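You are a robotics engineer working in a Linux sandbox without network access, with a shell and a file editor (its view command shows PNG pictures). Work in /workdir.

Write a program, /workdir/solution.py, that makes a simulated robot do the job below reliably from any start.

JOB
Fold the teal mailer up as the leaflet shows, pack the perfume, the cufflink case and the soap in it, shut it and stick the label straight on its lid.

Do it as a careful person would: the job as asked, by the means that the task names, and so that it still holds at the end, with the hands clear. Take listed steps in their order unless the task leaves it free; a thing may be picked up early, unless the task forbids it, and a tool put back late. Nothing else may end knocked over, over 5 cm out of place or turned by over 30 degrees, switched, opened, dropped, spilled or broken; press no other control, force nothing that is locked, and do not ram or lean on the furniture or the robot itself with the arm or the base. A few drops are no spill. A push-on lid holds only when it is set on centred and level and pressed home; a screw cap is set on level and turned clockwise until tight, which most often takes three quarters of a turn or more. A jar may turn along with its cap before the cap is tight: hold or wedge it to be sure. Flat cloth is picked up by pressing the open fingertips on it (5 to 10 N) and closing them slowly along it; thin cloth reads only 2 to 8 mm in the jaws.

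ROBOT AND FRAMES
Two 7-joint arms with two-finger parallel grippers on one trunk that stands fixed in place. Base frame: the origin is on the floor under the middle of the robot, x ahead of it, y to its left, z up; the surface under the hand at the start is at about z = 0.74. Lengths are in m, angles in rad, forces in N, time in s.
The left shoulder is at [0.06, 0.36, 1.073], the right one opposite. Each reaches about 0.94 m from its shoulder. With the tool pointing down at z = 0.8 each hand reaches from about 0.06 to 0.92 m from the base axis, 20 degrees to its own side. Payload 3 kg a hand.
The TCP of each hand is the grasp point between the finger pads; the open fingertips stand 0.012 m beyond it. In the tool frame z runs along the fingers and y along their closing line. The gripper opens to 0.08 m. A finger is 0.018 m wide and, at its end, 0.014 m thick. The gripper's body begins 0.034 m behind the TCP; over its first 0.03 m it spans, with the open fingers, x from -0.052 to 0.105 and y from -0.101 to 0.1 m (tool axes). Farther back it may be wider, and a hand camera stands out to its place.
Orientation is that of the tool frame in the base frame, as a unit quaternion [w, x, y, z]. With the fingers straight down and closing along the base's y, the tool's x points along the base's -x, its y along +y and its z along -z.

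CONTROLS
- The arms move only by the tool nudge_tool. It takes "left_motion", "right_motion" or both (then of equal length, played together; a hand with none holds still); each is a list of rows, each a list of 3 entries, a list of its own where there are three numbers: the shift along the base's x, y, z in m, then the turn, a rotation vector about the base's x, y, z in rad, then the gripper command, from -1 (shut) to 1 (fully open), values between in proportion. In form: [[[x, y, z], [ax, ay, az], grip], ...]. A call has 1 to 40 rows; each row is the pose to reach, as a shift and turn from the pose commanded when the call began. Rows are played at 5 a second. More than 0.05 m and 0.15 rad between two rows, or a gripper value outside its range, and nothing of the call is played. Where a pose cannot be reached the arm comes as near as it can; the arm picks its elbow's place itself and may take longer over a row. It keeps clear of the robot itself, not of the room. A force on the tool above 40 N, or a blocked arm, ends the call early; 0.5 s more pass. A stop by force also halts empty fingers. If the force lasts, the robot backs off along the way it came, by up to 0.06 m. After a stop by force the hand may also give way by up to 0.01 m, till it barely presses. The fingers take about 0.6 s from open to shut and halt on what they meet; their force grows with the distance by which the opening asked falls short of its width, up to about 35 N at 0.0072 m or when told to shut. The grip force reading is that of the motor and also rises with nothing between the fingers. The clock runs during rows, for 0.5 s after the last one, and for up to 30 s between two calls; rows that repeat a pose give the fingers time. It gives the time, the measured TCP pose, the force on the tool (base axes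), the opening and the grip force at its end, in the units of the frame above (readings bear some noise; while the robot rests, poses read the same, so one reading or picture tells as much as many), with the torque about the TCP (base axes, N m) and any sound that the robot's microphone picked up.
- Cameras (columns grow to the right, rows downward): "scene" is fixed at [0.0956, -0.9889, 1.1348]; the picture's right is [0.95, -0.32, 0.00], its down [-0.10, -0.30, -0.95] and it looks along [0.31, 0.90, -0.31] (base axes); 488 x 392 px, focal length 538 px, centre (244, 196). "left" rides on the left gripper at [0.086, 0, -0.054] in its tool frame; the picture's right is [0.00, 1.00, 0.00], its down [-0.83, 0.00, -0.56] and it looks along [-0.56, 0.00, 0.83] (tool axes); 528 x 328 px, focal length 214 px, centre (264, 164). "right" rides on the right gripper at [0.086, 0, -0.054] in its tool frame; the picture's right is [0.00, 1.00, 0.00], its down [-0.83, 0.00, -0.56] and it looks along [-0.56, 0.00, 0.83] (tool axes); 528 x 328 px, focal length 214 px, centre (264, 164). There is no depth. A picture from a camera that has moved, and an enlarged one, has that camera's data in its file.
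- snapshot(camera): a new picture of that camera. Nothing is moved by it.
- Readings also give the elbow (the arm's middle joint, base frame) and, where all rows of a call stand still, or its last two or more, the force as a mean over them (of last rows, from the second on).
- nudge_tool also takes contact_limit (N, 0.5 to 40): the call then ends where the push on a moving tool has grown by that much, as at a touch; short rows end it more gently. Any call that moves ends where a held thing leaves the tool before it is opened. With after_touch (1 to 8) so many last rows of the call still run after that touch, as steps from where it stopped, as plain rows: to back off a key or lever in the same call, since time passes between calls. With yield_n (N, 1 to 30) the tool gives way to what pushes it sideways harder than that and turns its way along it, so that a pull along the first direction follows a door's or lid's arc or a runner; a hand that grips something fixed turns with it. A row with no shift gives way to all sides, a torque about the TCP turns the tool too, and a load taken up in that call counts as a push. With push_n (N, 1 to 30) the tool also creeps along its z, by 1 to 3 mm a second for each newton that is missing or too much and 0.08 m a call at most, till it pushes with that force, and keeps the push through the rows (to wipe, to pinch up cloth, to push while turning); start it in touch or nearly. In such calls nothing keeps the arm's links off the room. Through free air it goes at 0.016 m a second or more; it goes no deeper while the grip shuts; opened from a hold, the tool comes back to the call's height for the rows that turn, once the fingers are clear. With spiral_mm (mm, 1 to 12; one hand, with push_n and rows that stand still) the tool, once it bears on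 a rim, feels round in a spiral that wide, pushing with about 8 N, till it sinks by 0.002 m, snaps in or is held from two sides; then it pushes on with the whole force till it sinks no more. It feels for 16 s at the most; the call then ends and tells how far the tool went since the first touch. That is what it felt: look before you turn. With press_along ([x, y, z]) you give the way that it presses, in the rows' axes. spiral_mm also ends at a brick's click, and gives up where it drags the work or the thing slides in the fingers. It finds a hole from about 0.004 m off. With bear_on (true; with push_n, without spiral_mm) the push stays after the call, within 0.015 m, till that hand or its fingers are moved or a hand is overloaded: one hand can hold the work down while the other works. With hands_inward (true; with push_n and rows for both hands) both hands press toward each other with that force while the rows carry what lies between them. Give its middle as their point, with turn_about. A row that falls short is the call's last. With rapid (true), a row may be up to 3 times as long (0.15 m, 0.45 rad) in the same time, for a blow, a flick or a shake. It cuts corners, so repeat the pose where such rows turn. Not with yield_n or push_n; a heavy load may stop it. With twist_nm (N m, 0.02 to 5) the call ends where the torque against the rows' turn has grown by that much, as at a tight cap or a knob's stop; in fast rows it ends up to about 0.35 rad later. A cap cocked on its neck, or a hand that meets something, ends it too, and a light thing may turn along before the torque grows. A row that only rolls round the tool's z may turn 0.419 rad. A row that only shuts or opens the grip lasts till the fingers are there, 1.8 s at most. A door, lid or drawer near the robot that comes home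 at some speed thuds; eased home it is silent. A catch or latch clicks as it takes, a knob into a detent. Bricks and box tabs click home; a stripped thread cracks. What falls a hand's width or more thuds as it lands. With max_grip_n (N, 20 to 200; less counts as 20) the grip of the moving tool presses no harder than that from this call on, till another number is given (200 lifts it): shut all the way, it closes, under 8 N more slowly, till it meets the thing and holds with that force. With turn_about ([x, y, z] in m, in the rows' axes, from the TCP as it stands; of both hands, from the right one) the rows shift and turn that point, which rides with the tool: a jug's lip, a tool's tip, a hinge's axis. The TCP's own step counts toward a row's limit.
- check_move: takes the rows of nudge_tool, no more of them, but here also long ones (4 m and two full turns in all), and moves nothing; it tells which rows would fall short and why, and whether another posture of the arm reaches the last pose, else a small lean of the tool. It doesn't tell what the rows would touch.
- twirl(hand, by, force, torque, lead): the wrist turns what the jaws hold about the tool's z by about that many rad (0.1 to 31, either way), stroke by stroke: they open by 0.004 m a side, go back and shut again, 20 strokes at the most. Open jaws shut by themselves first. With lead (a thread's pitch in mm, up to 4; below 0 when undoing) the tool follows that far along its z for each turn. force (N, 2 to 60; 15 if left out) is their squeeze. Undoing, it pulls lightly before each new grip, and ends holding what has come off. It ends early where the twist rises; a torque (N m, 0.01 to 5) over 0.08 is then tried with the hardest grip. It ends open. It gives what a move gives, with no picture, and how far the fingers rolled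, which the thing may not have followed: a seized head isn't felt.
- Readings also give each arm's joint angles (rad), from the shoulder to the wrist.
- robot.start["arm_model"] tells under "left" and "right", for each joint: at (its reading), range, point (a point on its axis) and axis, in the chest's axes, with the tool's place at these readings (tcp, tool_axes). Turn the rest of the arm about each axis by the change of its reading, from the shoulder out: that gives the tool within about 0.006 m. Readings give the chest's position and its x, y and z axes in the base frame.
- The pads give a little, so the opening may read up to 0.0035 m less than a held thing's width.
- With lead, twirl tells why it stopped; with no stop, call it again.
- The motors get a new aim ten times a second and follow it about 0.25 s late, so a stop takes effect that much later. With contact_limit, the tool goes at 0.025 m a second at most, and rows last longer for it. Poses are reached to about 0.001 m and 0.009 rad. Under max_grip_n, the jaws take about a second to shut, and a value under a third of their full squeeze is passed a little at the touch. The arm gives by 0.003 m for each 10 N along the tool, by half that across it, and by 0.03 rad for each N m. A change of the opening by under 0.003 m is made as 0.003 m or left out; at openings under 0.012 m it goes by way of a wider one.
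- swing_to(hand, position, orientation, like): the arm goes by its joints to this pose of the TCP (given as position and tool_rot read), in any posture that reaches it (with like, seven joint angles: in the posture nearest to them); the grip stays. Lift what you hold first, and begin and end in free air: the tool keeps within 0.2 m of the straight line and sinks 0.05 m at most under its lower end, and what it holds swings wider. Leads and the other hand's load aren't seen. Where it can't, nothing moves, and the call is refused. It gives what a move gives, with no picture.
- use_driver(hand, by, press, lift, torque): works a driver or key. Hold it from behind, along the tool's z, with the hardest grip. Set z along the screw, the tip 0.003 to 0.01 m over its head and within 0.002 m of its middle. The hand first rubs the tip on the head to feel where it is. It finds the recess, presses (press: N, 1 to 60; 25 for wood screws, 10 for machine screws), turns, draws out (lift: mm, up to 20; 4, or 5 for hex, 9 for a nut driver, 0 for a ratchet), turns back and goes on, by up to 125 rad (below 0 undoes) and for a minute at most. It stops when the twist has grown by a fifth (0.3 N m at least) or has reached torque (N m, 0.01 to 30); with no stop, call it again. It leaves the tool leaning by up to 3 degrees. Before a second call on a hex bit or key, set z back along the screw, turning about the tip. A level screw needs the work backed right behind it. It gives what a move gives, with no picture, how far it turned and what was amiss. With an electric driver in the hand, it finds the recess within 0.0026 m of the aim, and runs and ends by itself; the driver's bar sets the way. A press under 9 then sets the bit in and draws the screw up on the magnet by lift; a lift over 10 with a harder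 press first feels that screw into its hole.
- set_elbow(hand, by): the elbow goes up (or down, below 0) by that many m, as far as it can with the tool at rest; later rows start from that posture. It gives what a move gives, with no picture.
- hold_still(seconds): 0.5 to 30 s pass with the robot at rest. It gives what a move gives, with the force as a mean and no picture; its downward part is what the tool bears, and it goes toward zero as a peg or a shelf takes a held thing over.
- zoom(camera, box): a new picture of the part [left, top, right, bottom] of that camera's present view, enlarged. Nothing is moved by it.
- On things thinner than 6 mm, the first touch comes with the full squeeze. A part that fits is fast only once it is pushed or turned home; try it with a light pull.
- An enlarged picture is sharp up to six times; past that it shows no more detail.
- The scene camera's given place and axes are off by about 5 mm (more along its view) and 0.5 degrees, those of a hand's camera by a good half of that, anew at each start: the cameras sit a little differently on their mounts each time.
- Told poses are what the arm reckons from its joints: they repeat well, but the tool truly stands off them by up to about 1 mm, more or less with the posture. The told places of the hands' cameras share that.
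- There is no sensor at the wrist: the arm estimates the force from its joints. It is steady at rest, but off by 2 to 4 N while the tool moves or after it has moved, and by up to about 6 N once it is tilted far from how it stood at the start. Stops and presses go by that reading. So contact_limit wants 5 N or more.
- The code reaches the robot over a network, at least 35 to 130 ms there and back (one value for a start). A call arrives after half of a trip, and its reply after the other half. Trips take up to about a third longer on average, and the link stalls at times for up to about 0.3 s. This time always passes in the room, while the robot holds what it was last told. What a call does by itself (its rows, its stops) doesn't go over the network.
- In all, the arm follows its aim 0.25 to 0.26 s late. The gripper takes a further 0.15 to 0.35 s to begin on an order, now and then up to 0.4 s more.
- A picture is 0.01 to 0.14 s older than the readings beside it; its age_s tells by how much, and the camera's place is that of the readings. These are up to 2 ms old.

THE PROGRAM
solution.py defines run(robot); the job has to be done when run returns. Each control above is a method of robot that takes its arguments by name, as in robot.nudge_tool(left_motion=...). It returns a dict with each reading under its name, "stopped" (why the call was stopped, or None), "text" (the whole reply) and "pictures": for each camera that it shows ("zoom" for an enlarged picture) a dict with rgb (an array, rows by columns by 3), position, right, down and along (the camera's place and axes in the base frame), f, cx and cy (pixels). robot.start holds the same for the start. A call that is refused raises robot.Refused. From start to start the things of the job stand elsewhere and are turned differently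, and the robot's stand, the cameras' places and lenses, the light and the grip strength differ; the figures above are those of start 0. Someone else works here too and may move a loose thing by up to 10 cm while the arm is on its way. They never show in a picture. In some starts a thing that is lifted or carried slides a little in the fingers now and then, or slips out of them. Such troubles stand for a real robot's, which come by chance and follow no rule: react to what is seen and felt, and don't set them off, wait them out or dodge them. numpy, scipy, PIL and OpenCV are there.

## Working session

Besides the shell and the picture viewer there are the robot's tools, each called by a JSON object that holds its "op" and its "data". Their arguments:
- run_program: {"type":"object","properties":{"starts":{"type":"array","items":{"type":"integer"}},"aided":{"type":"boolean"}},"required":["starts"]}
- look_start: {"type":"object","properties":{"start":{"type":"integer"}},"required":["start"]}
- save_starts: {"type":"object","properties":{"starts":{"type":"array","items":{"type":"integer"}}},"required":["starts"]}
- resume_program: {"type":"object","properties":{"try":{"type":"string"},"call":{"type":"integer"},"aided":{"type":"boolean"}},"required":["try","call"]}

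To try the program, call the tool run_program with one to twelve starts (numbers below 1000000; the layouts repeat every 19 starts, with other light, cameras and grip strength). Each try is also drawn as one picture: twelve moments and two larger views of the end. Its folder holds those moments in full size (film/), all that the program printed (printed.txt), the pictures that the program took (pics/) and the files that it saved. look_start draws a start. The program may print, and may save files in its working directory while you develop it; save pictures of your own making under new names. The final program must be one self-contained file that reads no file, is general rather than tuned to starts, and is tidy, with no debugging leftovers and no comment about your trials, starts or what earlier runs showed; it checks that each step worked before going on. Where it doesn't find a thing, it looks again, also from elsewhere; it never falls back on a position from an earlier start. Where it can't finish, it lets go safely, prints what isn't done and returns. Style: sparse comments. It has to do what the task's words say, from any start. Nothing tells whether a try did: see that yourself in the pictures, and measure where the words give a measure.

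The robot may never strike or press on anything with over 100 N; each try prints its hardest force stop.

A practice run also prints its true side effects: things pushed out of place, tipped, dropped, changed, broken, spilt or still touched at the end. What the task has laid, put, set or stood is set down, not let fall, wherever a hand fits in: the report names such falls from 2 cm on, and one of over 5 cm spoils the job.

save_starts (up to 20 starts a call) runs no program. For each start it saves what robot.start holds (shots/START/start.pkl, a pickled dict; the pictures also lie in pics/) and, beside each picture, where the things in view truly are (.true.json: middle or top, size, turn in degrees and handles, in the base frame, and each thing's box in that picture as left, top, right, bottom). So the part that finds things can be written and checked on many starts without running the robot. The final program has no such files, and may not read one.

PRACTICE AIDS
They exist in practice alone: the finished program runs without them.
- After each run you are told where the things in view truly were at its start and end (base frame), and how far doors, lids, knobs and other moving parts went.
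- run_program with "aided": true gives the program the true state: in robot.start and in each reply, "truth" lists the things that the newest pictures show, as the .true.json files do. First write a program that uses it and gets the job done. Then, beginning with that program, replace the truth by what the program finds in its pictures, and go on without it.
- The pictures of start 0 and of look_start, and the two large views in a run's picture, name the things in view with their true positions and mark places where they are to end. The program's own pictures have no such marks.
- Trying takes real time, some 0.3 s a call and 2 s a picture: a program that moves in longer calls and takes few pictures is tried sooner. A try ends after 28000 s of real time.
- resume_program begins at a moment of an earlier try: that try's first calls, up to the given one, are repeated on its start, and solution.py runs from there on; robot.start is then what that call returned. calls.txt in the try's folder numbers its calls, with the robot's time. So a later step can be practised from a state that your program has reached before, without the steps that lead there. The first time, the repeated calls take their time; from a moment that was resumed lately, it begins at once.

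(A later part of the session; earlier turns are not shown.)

View /tmp/m.png

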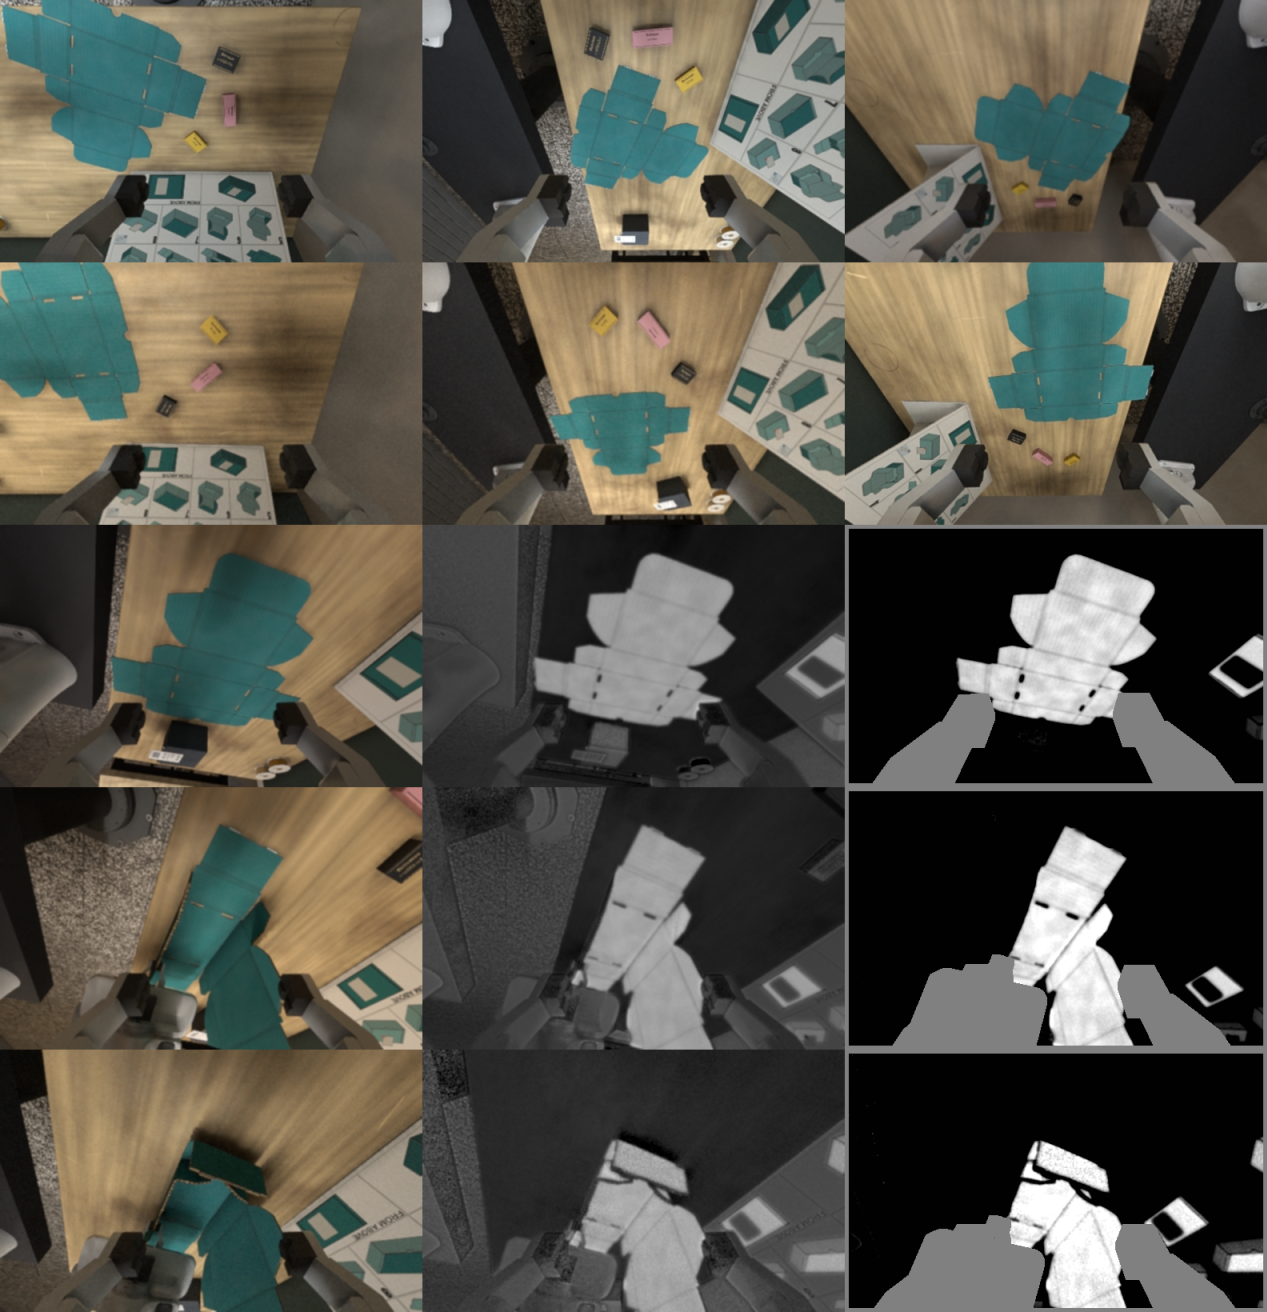

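```bash
cd /workdir && ls && wc -l src/* && cat src/a_head.py src/b_shapes.py
```

```text
build
dev
ed
fk
last
mk
pics
py
runs
shots
solution.py
src
start0
zs
  118 src/a_head.py
  140 src/b_shapes.py
  205 src/c_see.py
  182 src/d_arms.py
  291 src/e_steps.py
  139 src/f_plan.py
  352 src/g_job.py
 1427 total
import re
from contextlib import suppress

import cv2
import numpy as np
from scipy import ndimage
from scipy.optimize import least_squares
from scipy.spatial.transform import Rotation as Rot

# Lengths are in mm and angles in degrees.
HANDS = ("left", "right")
SIDE = {"left": -1, "right": 1}
TABLE, CARD, TIP = 740.0, 3.0, 12.4
ELBOW_OUT = 0.45
CELL = 4.0
GRID_X, GRID_Y = np.arange(40, 1040, CELL), np.arange(-760, 740, CELL)


class Trouble(Exception):
    """A step cannot be finished."""


class Stopped(Trouble):
    """A move ended early."""


def sind(a):
    return np.sin(np.radians(a))


def cosd(a):
    return np.cos(np.radians(a))


def wrap(a, period=360):
    return (a + period / 2) % period - period / 2


def unit(v):
    return v / (np.linalg.norm(v, axis=-1, keepdims=True) + 1e-12)


def rot(axis, deg):
    a = np.array({"x": (1, 0, 0), "y": (0, 1, 0), "z": (0, 0, 1)}[axis] if isinstance(axis, str) else axis, float)
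    return Rot.from_rotvec(unit(a) * np.radians(deg)).as_matrix()


def down(cam, lean=0, toward=0):
    """Fingers down with the camera toward the azimuth cam; the wrist leans toward another azimuth."""
    return rot((-sind(toward), cosd(toward), 0), lean) @ rot("z", cam) @ np.diag([1.0, -1.0, -1.0])


class Pose:
    """TCP, tool axes and jaw opening."""

    def __init__(self, p, R, w=0.0):
        self.p, self.R, self.w = np.array(p, float), R, w

    def shifted(self, d):
        return Pose(self.p + d, self.R, self.w)

    def up(self, dz):
        return self.shifted((0, 0, dz))

    def jaws(self, w):
        return Pose(self.p, self.R, w)

    def toward(self, o, t):
        v = Rot.from_matrix(o.R @ self.R.T).as_rotvec()
        return Pose(self.p + (o.p - self.p) * t, Rot.from_rotvec(v * t).as_matrix() @ self.R, self.w + (o.w - self.w) * t)

    def gap(self, o):
        return np.array([np.linalg.norm(o.p - self.p), Rot.from_matrix(o.R @ self.R.T).magnitude()])


class Frame:
    """A frame on the table; with side -1 its x is mirrored, so that either hand can work at +x."""

    def __init__(self, o, yaw, side=1):
        self.o, self.yaw, self.side = np.array(o, float), yaw, side
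        self.R = rot("z", yaw) @ np.diag([side, 1.0, 1.0])

    def facing(self, side):
        return Frame(self.o, self.yaw, side)

    def world(self, p):
        return np.asarray(p, float) @ self.R.T + self.o

    def local(self, p):
        return (np.asarray(p, float) - self.o) @ self.R

    def pose(self, p, R, w=0.0, at=(0, 0, 0)):
        """The pose that puts the tool point `at` (from the fingertips' middle) on the local point p."""
        p = np.asarray(p, float) - R @ (np.array(at, float) + (0, 0, TIP))
        return Pose(self.world(p), self.R @ R @ np.diag([1.0, self.side, 1.0]), w)


def place(state, side=1):
    return Frame((state[0], state[1], TABLE), state[2], side)


def hand_hulls(q):
    """Corner points of the convex parts of a hand and its wrist."""
    def box(xs, ys, zs):
        return [(x, y, z) for x in xs for y in ys for z in zs]

    def drum(r, zs):
        return [(r * cosd(a), r * sind(a), z) for a in range(0, 360, 45) for z in zs]

    h = q.w / 2
    parts = [box((-17, 17), (-92, 92), (-46.5,)) + box((-20, 20), (-101, 101), (-56,)) + box((-29, 29), (-96, 96), (-118, -150)),
             box((-52, -30), (-16, 16), (-58, -98)),
             [(x, y, z) for y in (-13, 13) for x, z in ((90, -61), (109, -83), (88, -97), (73, -75), (28, -110), (26, -99))],
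             drum(48, (-125, -210)) + drum(58, (-260, -300))]
    for s in (-1, 1):
        parts += [box((-8.8, 8.8), (s * h, s * (h + 13.5)), (0, -18)),
                  box((-8.8, 8.8), (s * (h + 7), s * (h + 15)), (-18,)) + box((-10.5, 10.5), (s * (h + 10), s * (h + 24.5)), (-35, -47))]
    return [(np.array(P) + (0, 0, TIP)) @ q.R.T + q.p for P in parts]


def mirrored(half):
    return half + [(-x, y) for x, y in half[::-1]]


def rectangle(a, b):
    return mirrored([(a / 2, -b / 2), (a / 2, b / 2)])


def blank_panels():
    """name: (parent, hinge point, hinge axis, outline) of the flat blank; x runs right, y toward the lid."""
    panels = {"base": (None, (0, 0), (1, 0), rectangle(181.4, 118)),
              "front": ("base", (0, -59), (-1, 0), mirrored([(87.5, -119.8), (87.5, -59)])),
              "back": ("base", (0, 59), (1, 0), mirrored([(87.5, 59), (87.5, 120)])),
              "lid": ("back", (0, 120), (1, 0), mirrored([(79.5, 120), (79.5, 234.5)])),
              "tuck": ("lid", (0, 234.5), (1, 0), mirrored([(75, 234.5), (75, 270), (69, 282.5), (55, 288.7)]))}
    ear = [(87.5, 62), (142, 62), (142, 102), (117, 115.7), (87.5, 117.7)]
    for s, n in ((1, "right "), (-1, "left ")):
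        for name, parent, hinge, outline in (
                ("front ear", "front", 87.5, [(x, -y) for x, y in ear[::-1]]),
                ("back ear", "back", 87.5, ear),
                ("outer", "base", 90.7, [(90.7, -60), (152, -60), (152, 60), (90.7, 60)]),
                ("top", n + "outer", 152, [(152, -56), (158.5, -56), (158.5, 56), (152, 56)]),
                ("inner", n + "top", 158.5, [(158.5, -56), (217.5, -53), (217.5, 53), (158.5, 56)]),
                ("wing", "lid", 79.5, [(79.5, 121.5), (98.5, 129), (108.5, 137.5), (122, 155), (131.3, 171), (131.3, 209.5), (79.5, 227.5)])):
            panels[n + name] = (parent, (s * hinge, 0), (0, -s), [(s * x, y) for x, y in outline[::s]])
    return panels


def border(outline, gap):
    """Points along an anticlockwise outline, and the outward direction at each."""
    points, outward = [], []
    for a, b in zip(np.array(outline, float), np.roll(outline, -1, 0)):
        length = np.linalg.norm(b - a)
        n = max(1, int(length / gap))
        points += [(*(a + (b - a) * (i + 0.5) / n), 0) for i in range(n)]
        outward += [((b - a)[1] / length, (a - b)[0] / length, 0)] * n
    return np.array(points), np.array(outward)


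class Block:
    """An upright box; its state is x, y and yaw."""

    def __init__(self, name, tint, size, foot=0.0):
        self.name, self.tint, self.size, self.foot = name, tint, size, foot
        self.points, self.outward = border(rectangle(*size[:2]), 4)
        self.state = None

    def frame(self):
        return place(self.state)

    def rim(self, state):
        F, P = place(state), np.vstack([self.points + (0, 0, self.foot + z) for z in (0, self.size[2])])
        return F.world(P), np.vstack([self.outward] * 2) @ F.R.T

    def tangents(self, state):
        return np.cross(self.rim(state)[1], (0, 0, 1))

    def shown(self, state, picture):
        P, out = self.rim(state)
        facing = ((picture.position - P) * out).sum(1) > 0
        return facing == (np.arange(len(P)) < len(self.points))


class Mailer:
    """The hinged blank; its state is x, y, yaw and the angle of every panel."""

    name, tint = "mailer", "teal"

    def __init__(self):
        self.panels = blank_panels()
        self.index = {n: 3 + i for i, n in enumerate(self.panels)}
        self.borders = [border(p[3], 6) for p in self.panels.values()]
        self.sides = [border(p[3], 1000) for p in self.panels.values()]
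        self.owner = np.tile(np.repeat(np.arange(len(self.panels)), [len(b[0]) for b in self.borders]), 2)
        self.state = np.zeros(3 + len(self.panels))
        beyond = np.vstack([P + 0.5 * out for P, out in self.borders])
        self.cut = np.tile(~np.any([self.within(i, beyond) for i in range(len(self.panels))], 0), 2)

    def __getitem__(self, name):
        return self.state[self.index[name]]

    def __setitem__(self, name, angle):
        self.state[self.index[name]] = angle

    def frame(self, side=1):
        return place(self.state, side)

    def within(self, i, P):
        middle, out = self.sides[i]
        return (P @ out.T < (middle * out).sum(1)).all(1)

    def depth(self, p):
        """How far inside the flat blank's outline a point lies."""
        rim = np.vstack([P for P, _ in self.borders] * 2)[self.cut]
        inside = any(self.within(i, p[None])[0] for i in range(len(self.panels)))
        return np.linalg.norm(rim - p, axis=1).min() * (1 if inside else -1)

    def placements(self, state):
        F = place(state)
        T = {None: (F.R, F.o)}
        turns = Rot.from_rotvec([(*p[2], 0) for p in self.panels.values()] * np.radians(state[3:, None])).as_matrix()
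        for (name, (parent, hinge, _, _)), Q in zip(self.panels.items(), turns):
            (R, t), p = T[parent], np.array((*hinge, CARD / 2))
            T[name] = R @ Q, t + R @ (p - Q @ p)
        return list(T.values())[1:]

    def rim(self, state):
        T = self.placements(state)
        P = [(P + (0, 0, z)) @ R.T + t for z in (0, CARD) for (P, _), (R, t) in zip(self.borders, T)]
        return np.vstack(P), np.vstack([out @ R.T for (_, out), (R, _) in zip(self.borders, T)] * 2)

    def tangents(self, state):
        return np.vstack([np.cross(out, (0, 0, 1)) @ R.T for (_, out), (R, _) in zip(self.borders, self.placements(state))] * 2)

    def corners(self, state):
        return [np.array([(x, y, CARD / 2) for x, y in p[3]]) @ R.T + t
                for p, (R, t) in zip(self.panels.values(), self.placements(state))]

    def first_hit(self, T, eye, P):
        """How far behind each point the line of sight first meets card."""
        first = np.full(len(P), np.inf)
        for i, (R, t) in enumerate(T):
            e, d = (eye - t) @ R, (P - eye) @ R
            s = (CARD * (e[2] > 0) - e[2]) / (d[:, 2] + 1e-9)
            first = np.where((s > 0) & self.within(i, e + d * s[:, None]), np.minimum(first, s), first)
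        return (first - 1) * np.linalg.norm(P - eye, axis=1)

    def shown(self, state, picture):
        """The rim points where teal ends: against the room, or at a brown cut edge."""
        T, (P, out) = self.placements(state), self.rim(state)
        normal = np.array([R[:, 2] for R, _ in T])[self.owner] * np.repeat((-1, 1), len(P) // 2)[:, None]
        sight = unit(picture.position - P)
        along = np.cross(out, normal)
        aside = unit(np.cross(along, sight))
        aside *= np.sign((aside * out).sum(1))[:, None]
        brown = self.cut & ((sight * out).sum(1) > 0.55)
        alone = np.isinf(self.first_hit(T, picture.position, P + 5 * aside))
        return ((sight * normal).sum(1) > 0.1) & (self.first_hit(T, picture.position, P) > -3) & (brown | alone)
```

```bash
cd /workdir && cat src/c_see.py
```

```text
class Camera:
    def __init__(self):
        self.mount, self.wood = np.zeros(6), None


class Picture:
    """A hand camera's picture, its colours balanced on the table's wood."""

    def __init__(self, raw, camera, hulls):
        self.camera, self.f, self.centre = camera, raw["f"], np.array([raw["cx"], raw["cy"]]) - 0.5
        self.told = np.array(raw["position"]) * 1000, np.array([raw["right"], raw["down"], raw["along"]]).T
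        rgb = cv2.GaussianBlur(raw["rgb"].astype(np.float32), (0, 0), 0.7) + 1
        if camera.wood is None:
            hue, saturation, _ = cv2.split(cv2.cvtColor(rgb / 256, cv2.COLOR_RGB2HSV))
            camera.wood = np.median(rgb[(hue > 10) & (hue < 70) & (saturation > 0.2)], axis=0)
        self.rgb, self.tints = rgb / camera.wood, {}
        hidden = np.ones(rgb.shape[:2], np.uint8)
        hidden[1:-1, 1:-1] = 0
        for P in hulls:
            P = P[(P - self.position) @ self.axes[:, 2] > 5]
            if len(P) > 2:
                cv2.fillConvexPoly(hidden, cv2.convexHull(self.project(P).astype(np.int32)), 1)
        self.clear = 1 - cv2.dilate(hidden, np.ones((9, 9), np.uint8)).astype(np.float32)
        self.teal = self.clear * np.clip(4 * self.tint("teal") - 2.2, -1, 1)

    @property
    def position(self):
        return self.told[0] + self.told[1] @ self.camera.mount[:3]

    @property
    def axes(self):
        return self.told[1] @ Rot.from_rotvec(np.radians(self.camera.mount[3:])).as_matrix()

    def project(self, P):
        c = (P - self.position) @ self.axes
        return c[..., :2] / np.maximum(c[..., 2:], 1) * self.f + self.centre

    def tint(self, name):
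        """A map that is near 1 on the named colour and near 0 on wood."""
        if name not in self.tints:
            R, G, B = cv2.split(self.rgb)
            bright = (R + G + B) / 3
            near = cv2.GaussianBlur(bright, (0, 0), 3) + 0.03
            if name == "black":
                bright = cv2.morphologyEx(bright, cv2.MORPH_OPEN, np.ones((7, 7), np.uint8))
                around = cv2.blur(cv2.morphologyEx(bright, cv2.MORPH_CLOSE, np.ones((75, 75), np.uint8)), (15, 15))
                value = 1.6 * (1 - bright / around)
            elif name == "white":
                value = cv2.morphologyEx(B, cv2.MORPH_CLOSE, np.ones((7, 7), np.uint8))
                value = 1.2 * value / (cv2.GaussianBlur(value, (0, 0), 25) + 0.03) - 1
            elif name == "grey":
                value = np.log(B / R)
            else:
                value = {"teal": (G + B) / 2 - R, "pink": 2.4 * (R - G) + (B - G), "yellow": 0.6 * (R + G) - 1.2 * B}[name] / near
            self.tints[name] = value
        return self.tints[name]

    def edges(self, thing, state, reach):
        """Looks across the thing's outline for the step in its colour: point numbers, pixels, normals, offsets, steps."""
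        P, out = thing.rim(state)
        i = np.flatnonzero(thing.shown(state, self) & (sample(self.clear, self.project(P)) > 0.99))
        u = self.project(P[i])
        along = self.project(P[i] + thing.tangents(state)[i]) - u
        normal = unit(along[:, ::-1] * (1, -1))
        normal *= np.sign(((self.project(P[i] + out[i]) - u) * normal).sum(1))[:, None]
        offsets = np.arange(-reach - 1.5, reach + 1.6, 0.5)
        line = u[:, None] + normal[:, None] * offsets[:, None]
        profile = sample(self.tint(thing.tint), line)
        step = (profile[:, :-6] - profile[:, 6:]) * sample(self.clear, line)[:, 3:-3]
        best = step.max(1, initial=0)
        peak = offsets[3:-3][(step * (1 - 0.3 * np.abs(offsets[3:-3]) / reach)).argmax(1)]
        weight = np.maximum(step - 0.65 * best[:, None], 1e-9) * (np.abs(offsets[3:-3] - peak[:, None]) < 2.1)
        return i, u, normal, weight @ offsets[3:-3] / weight.sum(1), best


def sample(image, u):
    return ndimage.map_coordinates(image, [u[..., 1], u[..., 0]], order=1)


def misfit(thing, state, pictures, edges):
    P = thing.rim(state)[0]
    return np.concatenate([(((p.project(P[i]) - u) * normal).sum(1) - offset)[step > 0.25]
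                           for p, (i, u, normal, offset, step) in zip(pictures, edges)])


def fit(thing, state, pictures, free=(0, 1, 2), reaches=(10, 5, 2.5)):
    """Fits the free numbers of the state to the pictures; also gives the share of the outline that was found."""
    state, free = np.array(state, float), list(free)
    guess = state[free]
    for reach in reaches:
        edges = [p.edges(thing, state, reach) for p in pictures]

        def errors(v):
            state[free] = guess + v
            return np.r_[misfit(thing, state, pictures, edges), 0.01 * v]

        left = errors(least_squares(errors, state[free] - guess, loss="cauchy", f_scale=reach / 2.2, max_nfev=12).x)
    expected = sum(len(e[0]) for e in edges)
    return state, (np.abs(left[:-len(free)]) < 1.5).sum() / max(expected, 20)


def calibrate(mailer, pictures):
    """Finds how the cameras sit on their mounts from several views of the flat blank."""
    cameras = list({id(p.camera): p.camera for p in pictures}.values())
    v, start = np.zeros(3 + 6 * len(cameras)), mailer.state[:3].copy()
    for reach in (10, 5, 2.5):
        edges = [p.edges(mailer, mailer.state, reach) for p in pictures]

        def errors(v):
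            mailer.state[:3] = start + v[:3]
            for camera, mount in zip(cameras, v[3:].reshape(-1, 6)):
                camera.mount = mount.copy()
            return np.r_[misfit(mailer, mailer.state, pictures, edges), (v[3:].reshape(-1, 2, 3) / [[10], [1]]).ravel()]

        v = least_squares(errors, v, loss="cauchy", f_scale=reach / 4, max_nfev=15).x
        left = errors(v)
    return (np.abs(left) < 1.5).sum() / max(sum(len(e[0]) for e in edges), 20)


def grid(z):
    x, y = np.meshgrid(GRID_X, GRID_Y, indexing="ij")
    return np.stack([x, y, np.full(x.shape, TABLE + z)], -1)


def overhead(pictures, tint, z):
    """The plane z from above: 1 where it has the tint, -1 where not, 0 where unseen."""
    total, seen = 0, 1e-6
    for p in pictures:
        u = p.project(grid(z))
        clear = sample(p.clear, u)
        total, seen = total + clear * np.clip(4 * sample(p.tint(tint), u) - 2.2, -1, 1), seen + clear
    return (total / seen).astype(np.float32)


def search(view, patches, yaws, allowed=True):
    """Where a pattern of (outline, value) patches fits the overhead view best: x, y, yaw and the match, 1 at most."""
    half = int(max(np.linalg.norm(o, axis=1).max() for o, _ in patches) / CELL) + 2
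    view, best = np.pad(view, half), (0, 0, 0, -1)
    for yaw in yaws:
        pattern = np.zeros((2 * half + 1, 2 * half + 1), np.float32)
        for outline, value in patches:
            corners = (np.array(outline) @ rot("z", yaw)[:2, :2].T / CELL + half)[:, ::-1]
            cv2.fillPoly(pattern, [np.round(corners * 16).astype(np.int32)], value, shift=4)
        match = np.where(allowed, cv2.matchTemplate(view, pattern, cv2.TM_CCORR) / np.abs(pattern).sum(), -1)
        i, j = np.unravel_index(match.argmax(), match.shape)
        if match[i, j] > best[3]:
            best = GRID_X[i], GRID_Y[j], yaw, match[i, j]
    return np.array(best[:3], float), best[3]


def ringed(outlines, width):
    ring = width * np.array([(cosd(a), sind(a)) for a in range(0, 360, 45)])
    hulls = [cv2.convexHull((np.array(o)[:, None] + ring).reshape(-1, 2).astype(np.float32))[:, 0] for o in outlines]
    return [(h, -1) for h in hulls] + [(o, 1) for o in outlines]


def table_lines(pictures):
    """The table's front and left edges, and the foot of the leaflet: straight lines where the wood ends."""
    total, seen = 0, 1e-6
    for p in pictures:
        u = p.project(grid(0))
        grey = sample(p.tint("grey"), u)
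        usable = ndimage.binary_erosion((sample(p.clear, u) > 0.99) & (sample(p.tint("teal"), u) < 0.55), np.ones((5, 5)))
        total = total + usable * np.clip([5 * (np.roll(grey, -2, a) - np.roll(grey, 2, a)) for a in (0, 1)], -1, 1)
        seen = seen + usable
    ahead, aside = (total / seen).astype(np.float32)
    front = ndimage.uniform_filter1d(-ahead[:, np.abs(GRID_Y) < 450].mean(1), 3) * (GRID_X < 500)
    i = front.argmax()
    left = ndimage.uniform_filter1d(aside[i:i + 100].mean(0), 3) * (GRID_Y > 380)
    foot, match = search(ahead, [(rectangle(500, 8), -0.5), (rectangle(420, 8), 1)], range(-114, -65, 2),
                         (np.abs(GRID_X[:, None] - GRID_X[i] - 450) < 130) & (GRID_Y > -150))
    return GRID_X[i], GRID_Y[left.argmax()], foot, min(front[i], left.max(), match)


def overlap(mailer, state, pictures):
    """How well the mailer's silhouette covers the teal: the sum of +1 on teal and -1 off it, and its area."""
    score, area = 0, 1
    corners = mailer.corners(state)
    for p in pictures:
        mask = np.zeros(p.clear.shape, np.uint8)
        for P in corners:
            cv2.fillConvexPoly(mask, np.round(16 * p.project(P)).astype(np.int32), 1, shift=4)
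        n = cv2.countNonZero(mask)
        score, area = score + n * cv2.mean(p.teal, mask)[0], area + n * cv2.mean(p.clear, mask)[0]
    return score, area


def settle(mailer, state, pictures, sweeps=()):
    """Moves the silhouette onto the teal; sweeps lists (panel, angles) that are tried throughout."""
    def best(i, values):
        trials = [np.r_[state[:i], v, state[i + 1:]] for v in values]
        return max(trials, key=lambda s: overlap(mailer, s, pictures)[0] - 1.5 * abs(s[i] - state[i]))

    for step in (24, 10, 4):
        for _ in range(6):
            before = state
            for i in range(3):
                state = best(i, state[i] + np.array((0, -step, step)) / (1 + (i == 2)))
            if (state == before).all():
                break
        for name, angles in sweeps if step < 24 else ():
            state = best(mailer.index[name], [state[mailer.index[name]], *angles])
    return state
```

```bash
cd /workdir && cat src/d_arms.py src/f_plan.py
```

```text
class Chain:
    """Kinematics of one arm."""

    def __init__(self, start, hand):
        m = start["arm_model"][hand]
        C, c = np.array(start["chest axes"]).T, np.array(start["chest position"])
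        self.at, self.range = np.array(m["at"]), np.array(m["range"])
        self.point, self.axis = (np.array(m["point"]) @ C.T + c) * 1000, unit(np.array(m["axis"]) @ C.T)
        self.tcp, self.R = (C @ m["tcp"] + c) * 1000, C @ np.array(m["tool_axes"]).T

    def forward(self, q):
        """The tool's pose, its Jacobian and the elbow's place."""
        R, t, points, axes = np.eye(3), np.zeros(3), [], []
        for p, a, Q in zip(self.point, self.axis, Rot.from_rotvec(self.axis * (q - self.at)[:, None]).as_matrix()):
            points.append(R @ p + t)
            axes.append(R @ a)
            t, R = t + R @ (p - Q @ p), R @ Q
        pose = Pose(R @ self.tcp + t, R @ self.R)
        return pose, np.vstack([np.cross(axes, pose.p - points).T / 300, np.transpose(axes)]), points[3]

    def follow(self, q, goal, steps=2):
        for _ in range(steps):
            pose, J, _ = self.forward(q)
            error = np.r_[(goal.p - pose.p) / 300, Rot.from_matrix(goal.R @ pose.R.T).as_rotvec()]
            q = q + J.T @ np.linalg.solve(J @ J.T + 1e-3 * np.eye(6), error)
        return q

    def easy(self, hand, goal):
        """The joint angles for a pose with the elbow up and a little out, which keeps the forearms apart."""
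        q = self.at
        for pose in route(hand, Pose(self.tcp, self.R), goal) + [goal] * 6:
            q = self.follow(q + (q[2] - ELBOW_OUT) * np.array((0.7, 0, -0.7, 0, 0, 0, 0)), pose)
        return q

    def margin(self, q):
        return np.minimum(q - self.range[:, 0], self.range[:, 1] - q)

    def trace(self, q, path):
        """The joint angles along a path, as the arm would pick them."""
        return np.array([q := self.follow(q, pose) for pose in spaced([[self.forward(q)[0]] + path])[0]])

    def postures(self, q):
        """Other joint angles that leave the tool where it is."""
        pose = self.forward(q)[0]
        for sign in (1, -1):
            x, way = q, None
            for _ in range(5):
                v = np.linalg.svd(self.forward(x)[1])[2][-1]
                way = v * (sign if way is None else np.sign(v @ way))
                x = self.follow(x + 0.35 * way, pose, 3)
                yield x


def spaced(paths, step=40):
    """Cuts paths that are played together into rows, leaving out their first poses."""
    n = max(map(len, paths))
    paths, rows = [p + p[-1:] * (n - len(p)) for p in paths], [[] for _ in paths]
    for i in range(n - 1):
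        k = int(max((p[i].gap(p[i + 1]) / (step, 0.14)).max() for p in paths) - 1e-6) + 1
        for p, out in zip(paths, rows):
            out += [p[i].toward(p[i + 1], (j + 1) / k) for j in range(k)]
    return rows


def lean_and_roll(A, B):
    lean = Rot.align_vectors([B[:, 2]], [A[:, 2]])[0]
    return lean.as_rotvec(), np.degrees(Rot.from_matrix((lean.as_matrix() @ A).T @ B).as_rotvec()[2])


def route(hand, a, b):
    """Poses from a to b that lean the tool directly and roll it the way that does not wind up the wrist."""
    lean, roll = lean_and_roll(a.R, b.R)
    slack = down(180 + 60 * SIDE[hand])
    unwound = lean_and_roll(slack, b.R)[1] - lean_and_roll(slack, a.R)[1]
    roll = unwound + wrap(roll - unwound)
    n = int(max(np.linalg.norm(b.p - a.p) / 39, np.hypot(np.linalg.norm(lean), np.radians(roll)) / 0.135)) + 1
    return [Pose(a.p + (b.p - a.p) * t, Rot.from_rotvec(lean * t).as_matrix() @ a.R @ rot("z", roll * t), b.w)
            for t in np.arange(1, n + 1) / n]


class Sketch:
    """Stands in for the arms and notes where a step would take the hands."""

    def __init__(self, aim):
        self.aim, self.poses, self.sounds = aim, [], ""

    def measured(self, hand):
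        return self.aim[hand]

    def move(self, paths, step=40, **options):
        lists = [[self.aim[h]] + (p if isinstance(p, list) else [p]) for h, p in paths.items()]
        self.play(dict(zip(paths, spaced(lists, step))), **options)

    def go(self, goals, **options):
        """Through free air by way of the given poses."""
        lists = {h: p if isinstance(p, list) else [p] for h, p in goals.items()}
        self.move({h: sum((route(h, a, b) for a, b in zip([self.aim[h]] + p, p)), []) for h, p in lists.items()}, **options)

    def play(self, rows, **options):
        for hand, poses in rows.items():
            self.poses += poses
            self.aim[hand] = poses[-1]

    def prepare(self, hand, path):
        pass

    def unwind(self, hand, leeway):
        pass


class Arms(Sketch):
    def __init__(self, robot):
        self.robot, self.reply = robot, robot.start
        self.chain = {h: Chain(robot.start, h) for h in HANDS}
        super().__init__({h: self.measured(h) for h in HANDS})

    def measured(self, hand):
        w, x, y, z = self.reply[hand + "_tool_rot"]
        return Pose(np.array(self.reply[hand + "_position"]) * 1000, Rot.from_quat([x, y, z, w]).as_matrix(),
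                    np.clip(self.reply[hand + "_width"] * 1000, 0, 80))

    def force(self, hand):
        return np.array(self.reply[hand + "_wrist_force"])

    def motion(self, hand, poses):
        a = self.aim[hand]
        return [[((q.p - a.p) / 1000).tolist(), Rot.from_matrix(q.R @ a.R.T).as_rotvec().tolist(),
                 float(np.clip(q.w / 40 - 1, -1, 1))] for q in poses]

    def play(self, rows, carrying=False, **options):
        while any(rows.values()):
            part = {h: poses[:40] for h, poses in rows.items()}
            try:
                self.reply = self.robot.nudge_tool(**{h + "_motion": self.motion(h, p) for h, p in part.items()}, **options)
            except self.robot.Refused as refusal:
                raise Stopped(str(refusal)) from None
            text = self.reply["text"]
            short = [1000 * float(m) + 200 * float(rad) for m, rad in re.findall(r"short by ([\d.]+) m and ([\d.]+) rad", text)]
            why = self.reply["stopped"] or "out of reach" * (max(short, default=0) > 15)
            row = int((re.findall(r"stopped in row (\d+)", text) or [41])[0])
            self.sounds += " ".join(re.findall(r"heard: (.*)", text))
            self.aim.update({h: poses[:row][-1] for h, poses in part.items()})
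            for h in HANDS:
                now = self.measured(h).jaws(self.aim[h].w)
                if why or short or now.gap(self.aim[h])[0] > max(1.3, np.linalg.norm(self.force(h))):
                    self.aim[h] = now
            if why and (carrying or "left the tool" not in why):
                raise Stopped(why)
            rows = {h: poses[max(1, row - 1):] for h, poses in rows.items()}

    def prepare(self, hand, path):
        """In free air, takes a posture from which the path stays inside the joints' ranges."""
        chain, now = self.chain[hand], np.array(self.reply[hand + "_joint angles"])

        def worth(q):
            Q = chain.trace(q, path)
            room = np.delete(chain.margin(Q), 3, 1).min()
            inward = max(max(0, 170 + SIDE[hand] * chain.forward(x)[2][1]) for x in Q[::8])
            return min(0.5, room) - 0.1 * np.abs(Q[:, 4]).max() - 0.05 * np.linalg.norm(q - now) - inward / 300

        stay = worth(now)
        best = max(chain.postures(now), key=worth) if stay < 0.3 else now
        if best is not now and worth(best) > stay + 0.08:
            self.take_posture(hand, best)

    def unwind(self, hand, leeway=0.7):
        q = self.reply[hand + "_joint angles"]
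        if not -leeway < q[2] - ELBOW_OUT < 0.7 or abs(q[4]) > 1.7:
            self.take_posture(hand, self.chain[hand].easy(hand, self.aim[hand]))

    def take_posture(self, hand, q):
        x, y, z, w = Rot.from_matrix(self.aim[hand].R).as_quat().tolist()
        with suppress(self.robot.Refused):
            self.reply = self.robot.swing_to(hand=hand, position=(self.aim[hand].p / 1000).tolist(), orientation=[w, x, y, z],
                                             like=q.tolist())

    def uncramped(self, hand, q):
        """The pose, moved away from the shoulder if the elbow cannot fold that far."""
        out = (q.p - 207 * q.R[:, 2] - self.chain[hand].point[0]) * (1, 1, 0)
        return q.shifted(unit(out) * max(0, 315 - np.linalg.norm(out)))


def box_gap(P, middle, half):
    d = np.abs(P - middle) - half
    return np.linalg.norm(np.maximum(d, 0), axis=-1) + np.minimum(d.max(-1), 0)


def crowding(gap, wanted):
    return np.maximum(wanted - gap, 0) ** 2


def filled(hulls):
    """Points all over convex bodies."""
    t = np.linspace(0, 0.5, 4)[:, None, None, None]
    return np.vstack([(P * t + P[:, None] * (1 - t)).reshape(-1, 3) for P in hulls])


def underside(P):
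    """Thins points to the lowest one over each patch of table."""
    P = P[np.argsort(P[:, 2])]
    return P[np.unique(np.round(P[:, :2] / 14) @ (1000, 1), return_index=True)[1]]


def swept(steps):
    """The room that the hands need for (step, side) pairs, about a mailer at the origin that faces the robot."""
    sketch = Sketch({h: ready(place((0, 0, -90)), h) for h in HANDS})
    for step, side in steps:
        step(sketch, place((0, 0, -90), side))
    poses = sketch.poses[:1]
    for q in sketch.poses:
        if (q.gap(poses[-1]) > (10, 0.08)).any():
            poses.append(q)
    return underside(np.vstack([underside(filled(hand_hulls(q))) for q in poses]))


class Room:
    """The table's edges and what stands on it."""

    def __init__(self, front, left, foot, label):
        self.front, self.left, self.leaflet, self.label = front, left, place(foot), label

    def gap(self, P, blocks=()):
        """From points to the nearest of the robot's stand, the leaflet, the label's feeder and the given blocks."""
        gaps = [box_gap(P, (0, 0, TABLE - 50), (145, 500, 52)),
                box_gap(self.leaflet.local(P) @ rot("x", -30), (0, 100, 150), (225, 100, 165)),
                box_gap(self.label.frame().local(P), (0, 29, 0), (60, 71, 70))]
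        return np.min(gaps + [box_gap(b.frame().local(P), 0, np.multiply(b.size, (0.5, 0.5, 1))) for b in blocks], 0)

    def inside(self, P):
        """How far points lie from the table's edges and the leaflet's foot."""
        return np.min([P[..., 0] - self.front, self.left - P[..., 1],
                       box_gap(self.leaflet.local(P), (0, 200, 0), (225, 200, 100))], 0)


class Stage:
    """Where the mailer may lie for some steps: clear of everything, and where the arms have room in their joints."""

    def __init__(self, room, steps, body, margin, reach, ideal):
        self.room, self.margin, self.reach, self.ideal = room, margin, reach, ideal
        self.cloud = underside(np.vstack([swept(steps), body]))

    def cost(self, spots):
        x, gap = spots[:, 0], self.room.gap(self.cloud + np.pad(spots, ((0, 0), (0, 1)))[:, None]).min(1)
        return (crowding(gap, 25) + crowding(x - self.room.front - self.margin, 25) + crowding(self.reach - x, 25)
                + (((spots - self.ideal) / (14, 20)) ** 2).sum(1))

    def choose(self, near):
        """The best spot, with a liking for staying near the last one."""
        best = np.array((450.0, 20.0))
        for step, n in ((25, 8), (5, 4)):
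            spots = best + step * np.mgrid[-n:n + 1, -n:n + 1].reshape(2, -1).T
            best = spots[(self.cost(spots) + 0.1 * np.linalg.norm(spots - near[:2], axis=1)).argmin()]
        self.spot = np.r_[best, -90]
        if self.suits(near, 20):
            self.spot = np.r_[near[:2], -90]
        return self.spot

    def suits(self, state, leeway=90):
        here, there = self.cost(np.array([state[:2], self.spot[:2]]))
        return here - there + 6 * wrap(state[2] + 90) ** 2 < leeway


class Slide:
    """Strokes that take the blank to a spot, round whatever is in the way; places are those of its middle."""

    STEP, MIDDLE, FOLLOWS = np.array((12, 12, 7.5)), np.array((0, 50, 0)), np.array((0.9, 0.9, 0.72))

    def __init__(self, room, mailer, spot, blocks):
        self.room, self.mailer, self.blocks = room, mailer, blocks
        goal = self.middle(spot)
        self.first = goal - self.STEP * np.round((goal - (room.front + 45, -400, -270)) / self.STEP)
        self.nodes = self.first + self.STEP * np.moveaxis(np.mgrid[:28, :58, :48], 0, -1)
        free, toll = room.gap(grid(1), blocks), []
        rim = mailer.rim(np.r_[0, 0, 0, mailer.state[3:]])[0]
        rim = underside(rim[mailer.cut & (rim[:, 2] < TABLE + 80)]) - self.MIDDLE
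        for nodes in np.moveaxis(self.nodes, 2, 0):
            P = nodes[:, :, None, :2] + (rim @ rot("z", nodes[0, 0, 2]).T)[:, :2]
            gap = ndimage.map_coordinates(free, np.moveaxis(P - (GRID_X[0], GRID_Y[0]), -1, 0) / CELL, order=0).min(-1)
            toll.append((crowding(gap, 25) + crowding(nodes[..., 0] - room.front, 75)) / 100)
        self.toll = np.stack(toll, -1)
        self.rest = np.where(np.abs(self.nodes - goal).max(-1) < 1, 0.0, 1e6)
        lengths = np.linalg.norm(np.mgrid[-1:2, -1:2, -1:2].T * (1, 1, 2), axis=-1).T
        for _ in range(80):
            self.rest = np.minimum(self.rest, self.toll + ndimage.grey_erosion(self.rest, structure=-lengths, mode="nearest"))

    def middle(self, state):
        return np.r_[place(state).world(self.MIDDLE)[:2], wrap(state[2] + 90) - 90]

    def stroke(self, state):
        """The next stroke's two lines and spread, and where it should leave the blank."""
        now = self.middle(state)
        way = self.nodes - now
        near = (np.hypot(way[..., 0], way[..., 1]) < 170) & (np.abs(way[..., 2]) < (44 if self.mailer["back"] < 15 else 12))
        steps = np.abs(way[near] / self.STEP)
        along = (now + way[near] * np.linspace(0.1, 1, 10)[:, None, None] - self.first) / self.STEP
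        toll = ndimage.map_coordinates(self.toll, np.moveaxis(along, -1, 0), order=1, mode="nearest").mean(0)
        order = np.argsort(self.rest[near] + 0.6 * np.linalg.norm(steps * (1, 1, 2), axis=1) + 0.8 * toll * steps.max(1))
        options = []
        for end in self.nodes[near][order[np.arange(16) ** 2]]:
            after = np.r_[place(end).world(-self.MIDDLE)[:2], end[2]]
            options.append((*max(self.holds(state, after), key=lambda hold: hold[0]), after))
            if options[-1][0] > 8:
                break
        return max(options, key=lambda option: option[0])[1:]

    def holds(self, before, after):
        """Ways to press on the blank for a stroke, each with the room that it leaves."""
        flat = [(y, 105, skew) for y in (15, 50, 85, 115) for skew in (0, -20, 20)]
        for y, spread, skew in flat if self.mailer["back"] < 15 else [(-22, 192, wrap(before[2] + 90))]:
            ends = [place(s).world((0, y, 0))[:2] for s in (before, after)]
            way = np.r_[ends[1] - ends[0], wrap(after[2] - before[2])] / self.FOLLOWS
            a = np.r_[ends[0], -90 + skew * max(0, 1 - abs(way[2]) / 60) - way[2] / 2]
            room = 20
            for line, state in ((a, before), (a + way, after)):
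                for h in HANDS:
                    tip = place(line, SIDE[h]).world((spread, 0, 0))
                    room = min(room, tip[0] - self.room.front - 8, self.mailer.depth(place(state).local(tip)) - 4,
                               self.room.gap(np.vstack(hand_hulls(shove_pose(h, line, spread))), self.blocks).min())
            yield room - 0.02 * (y + abs(skew)), a, a + way, spread
```

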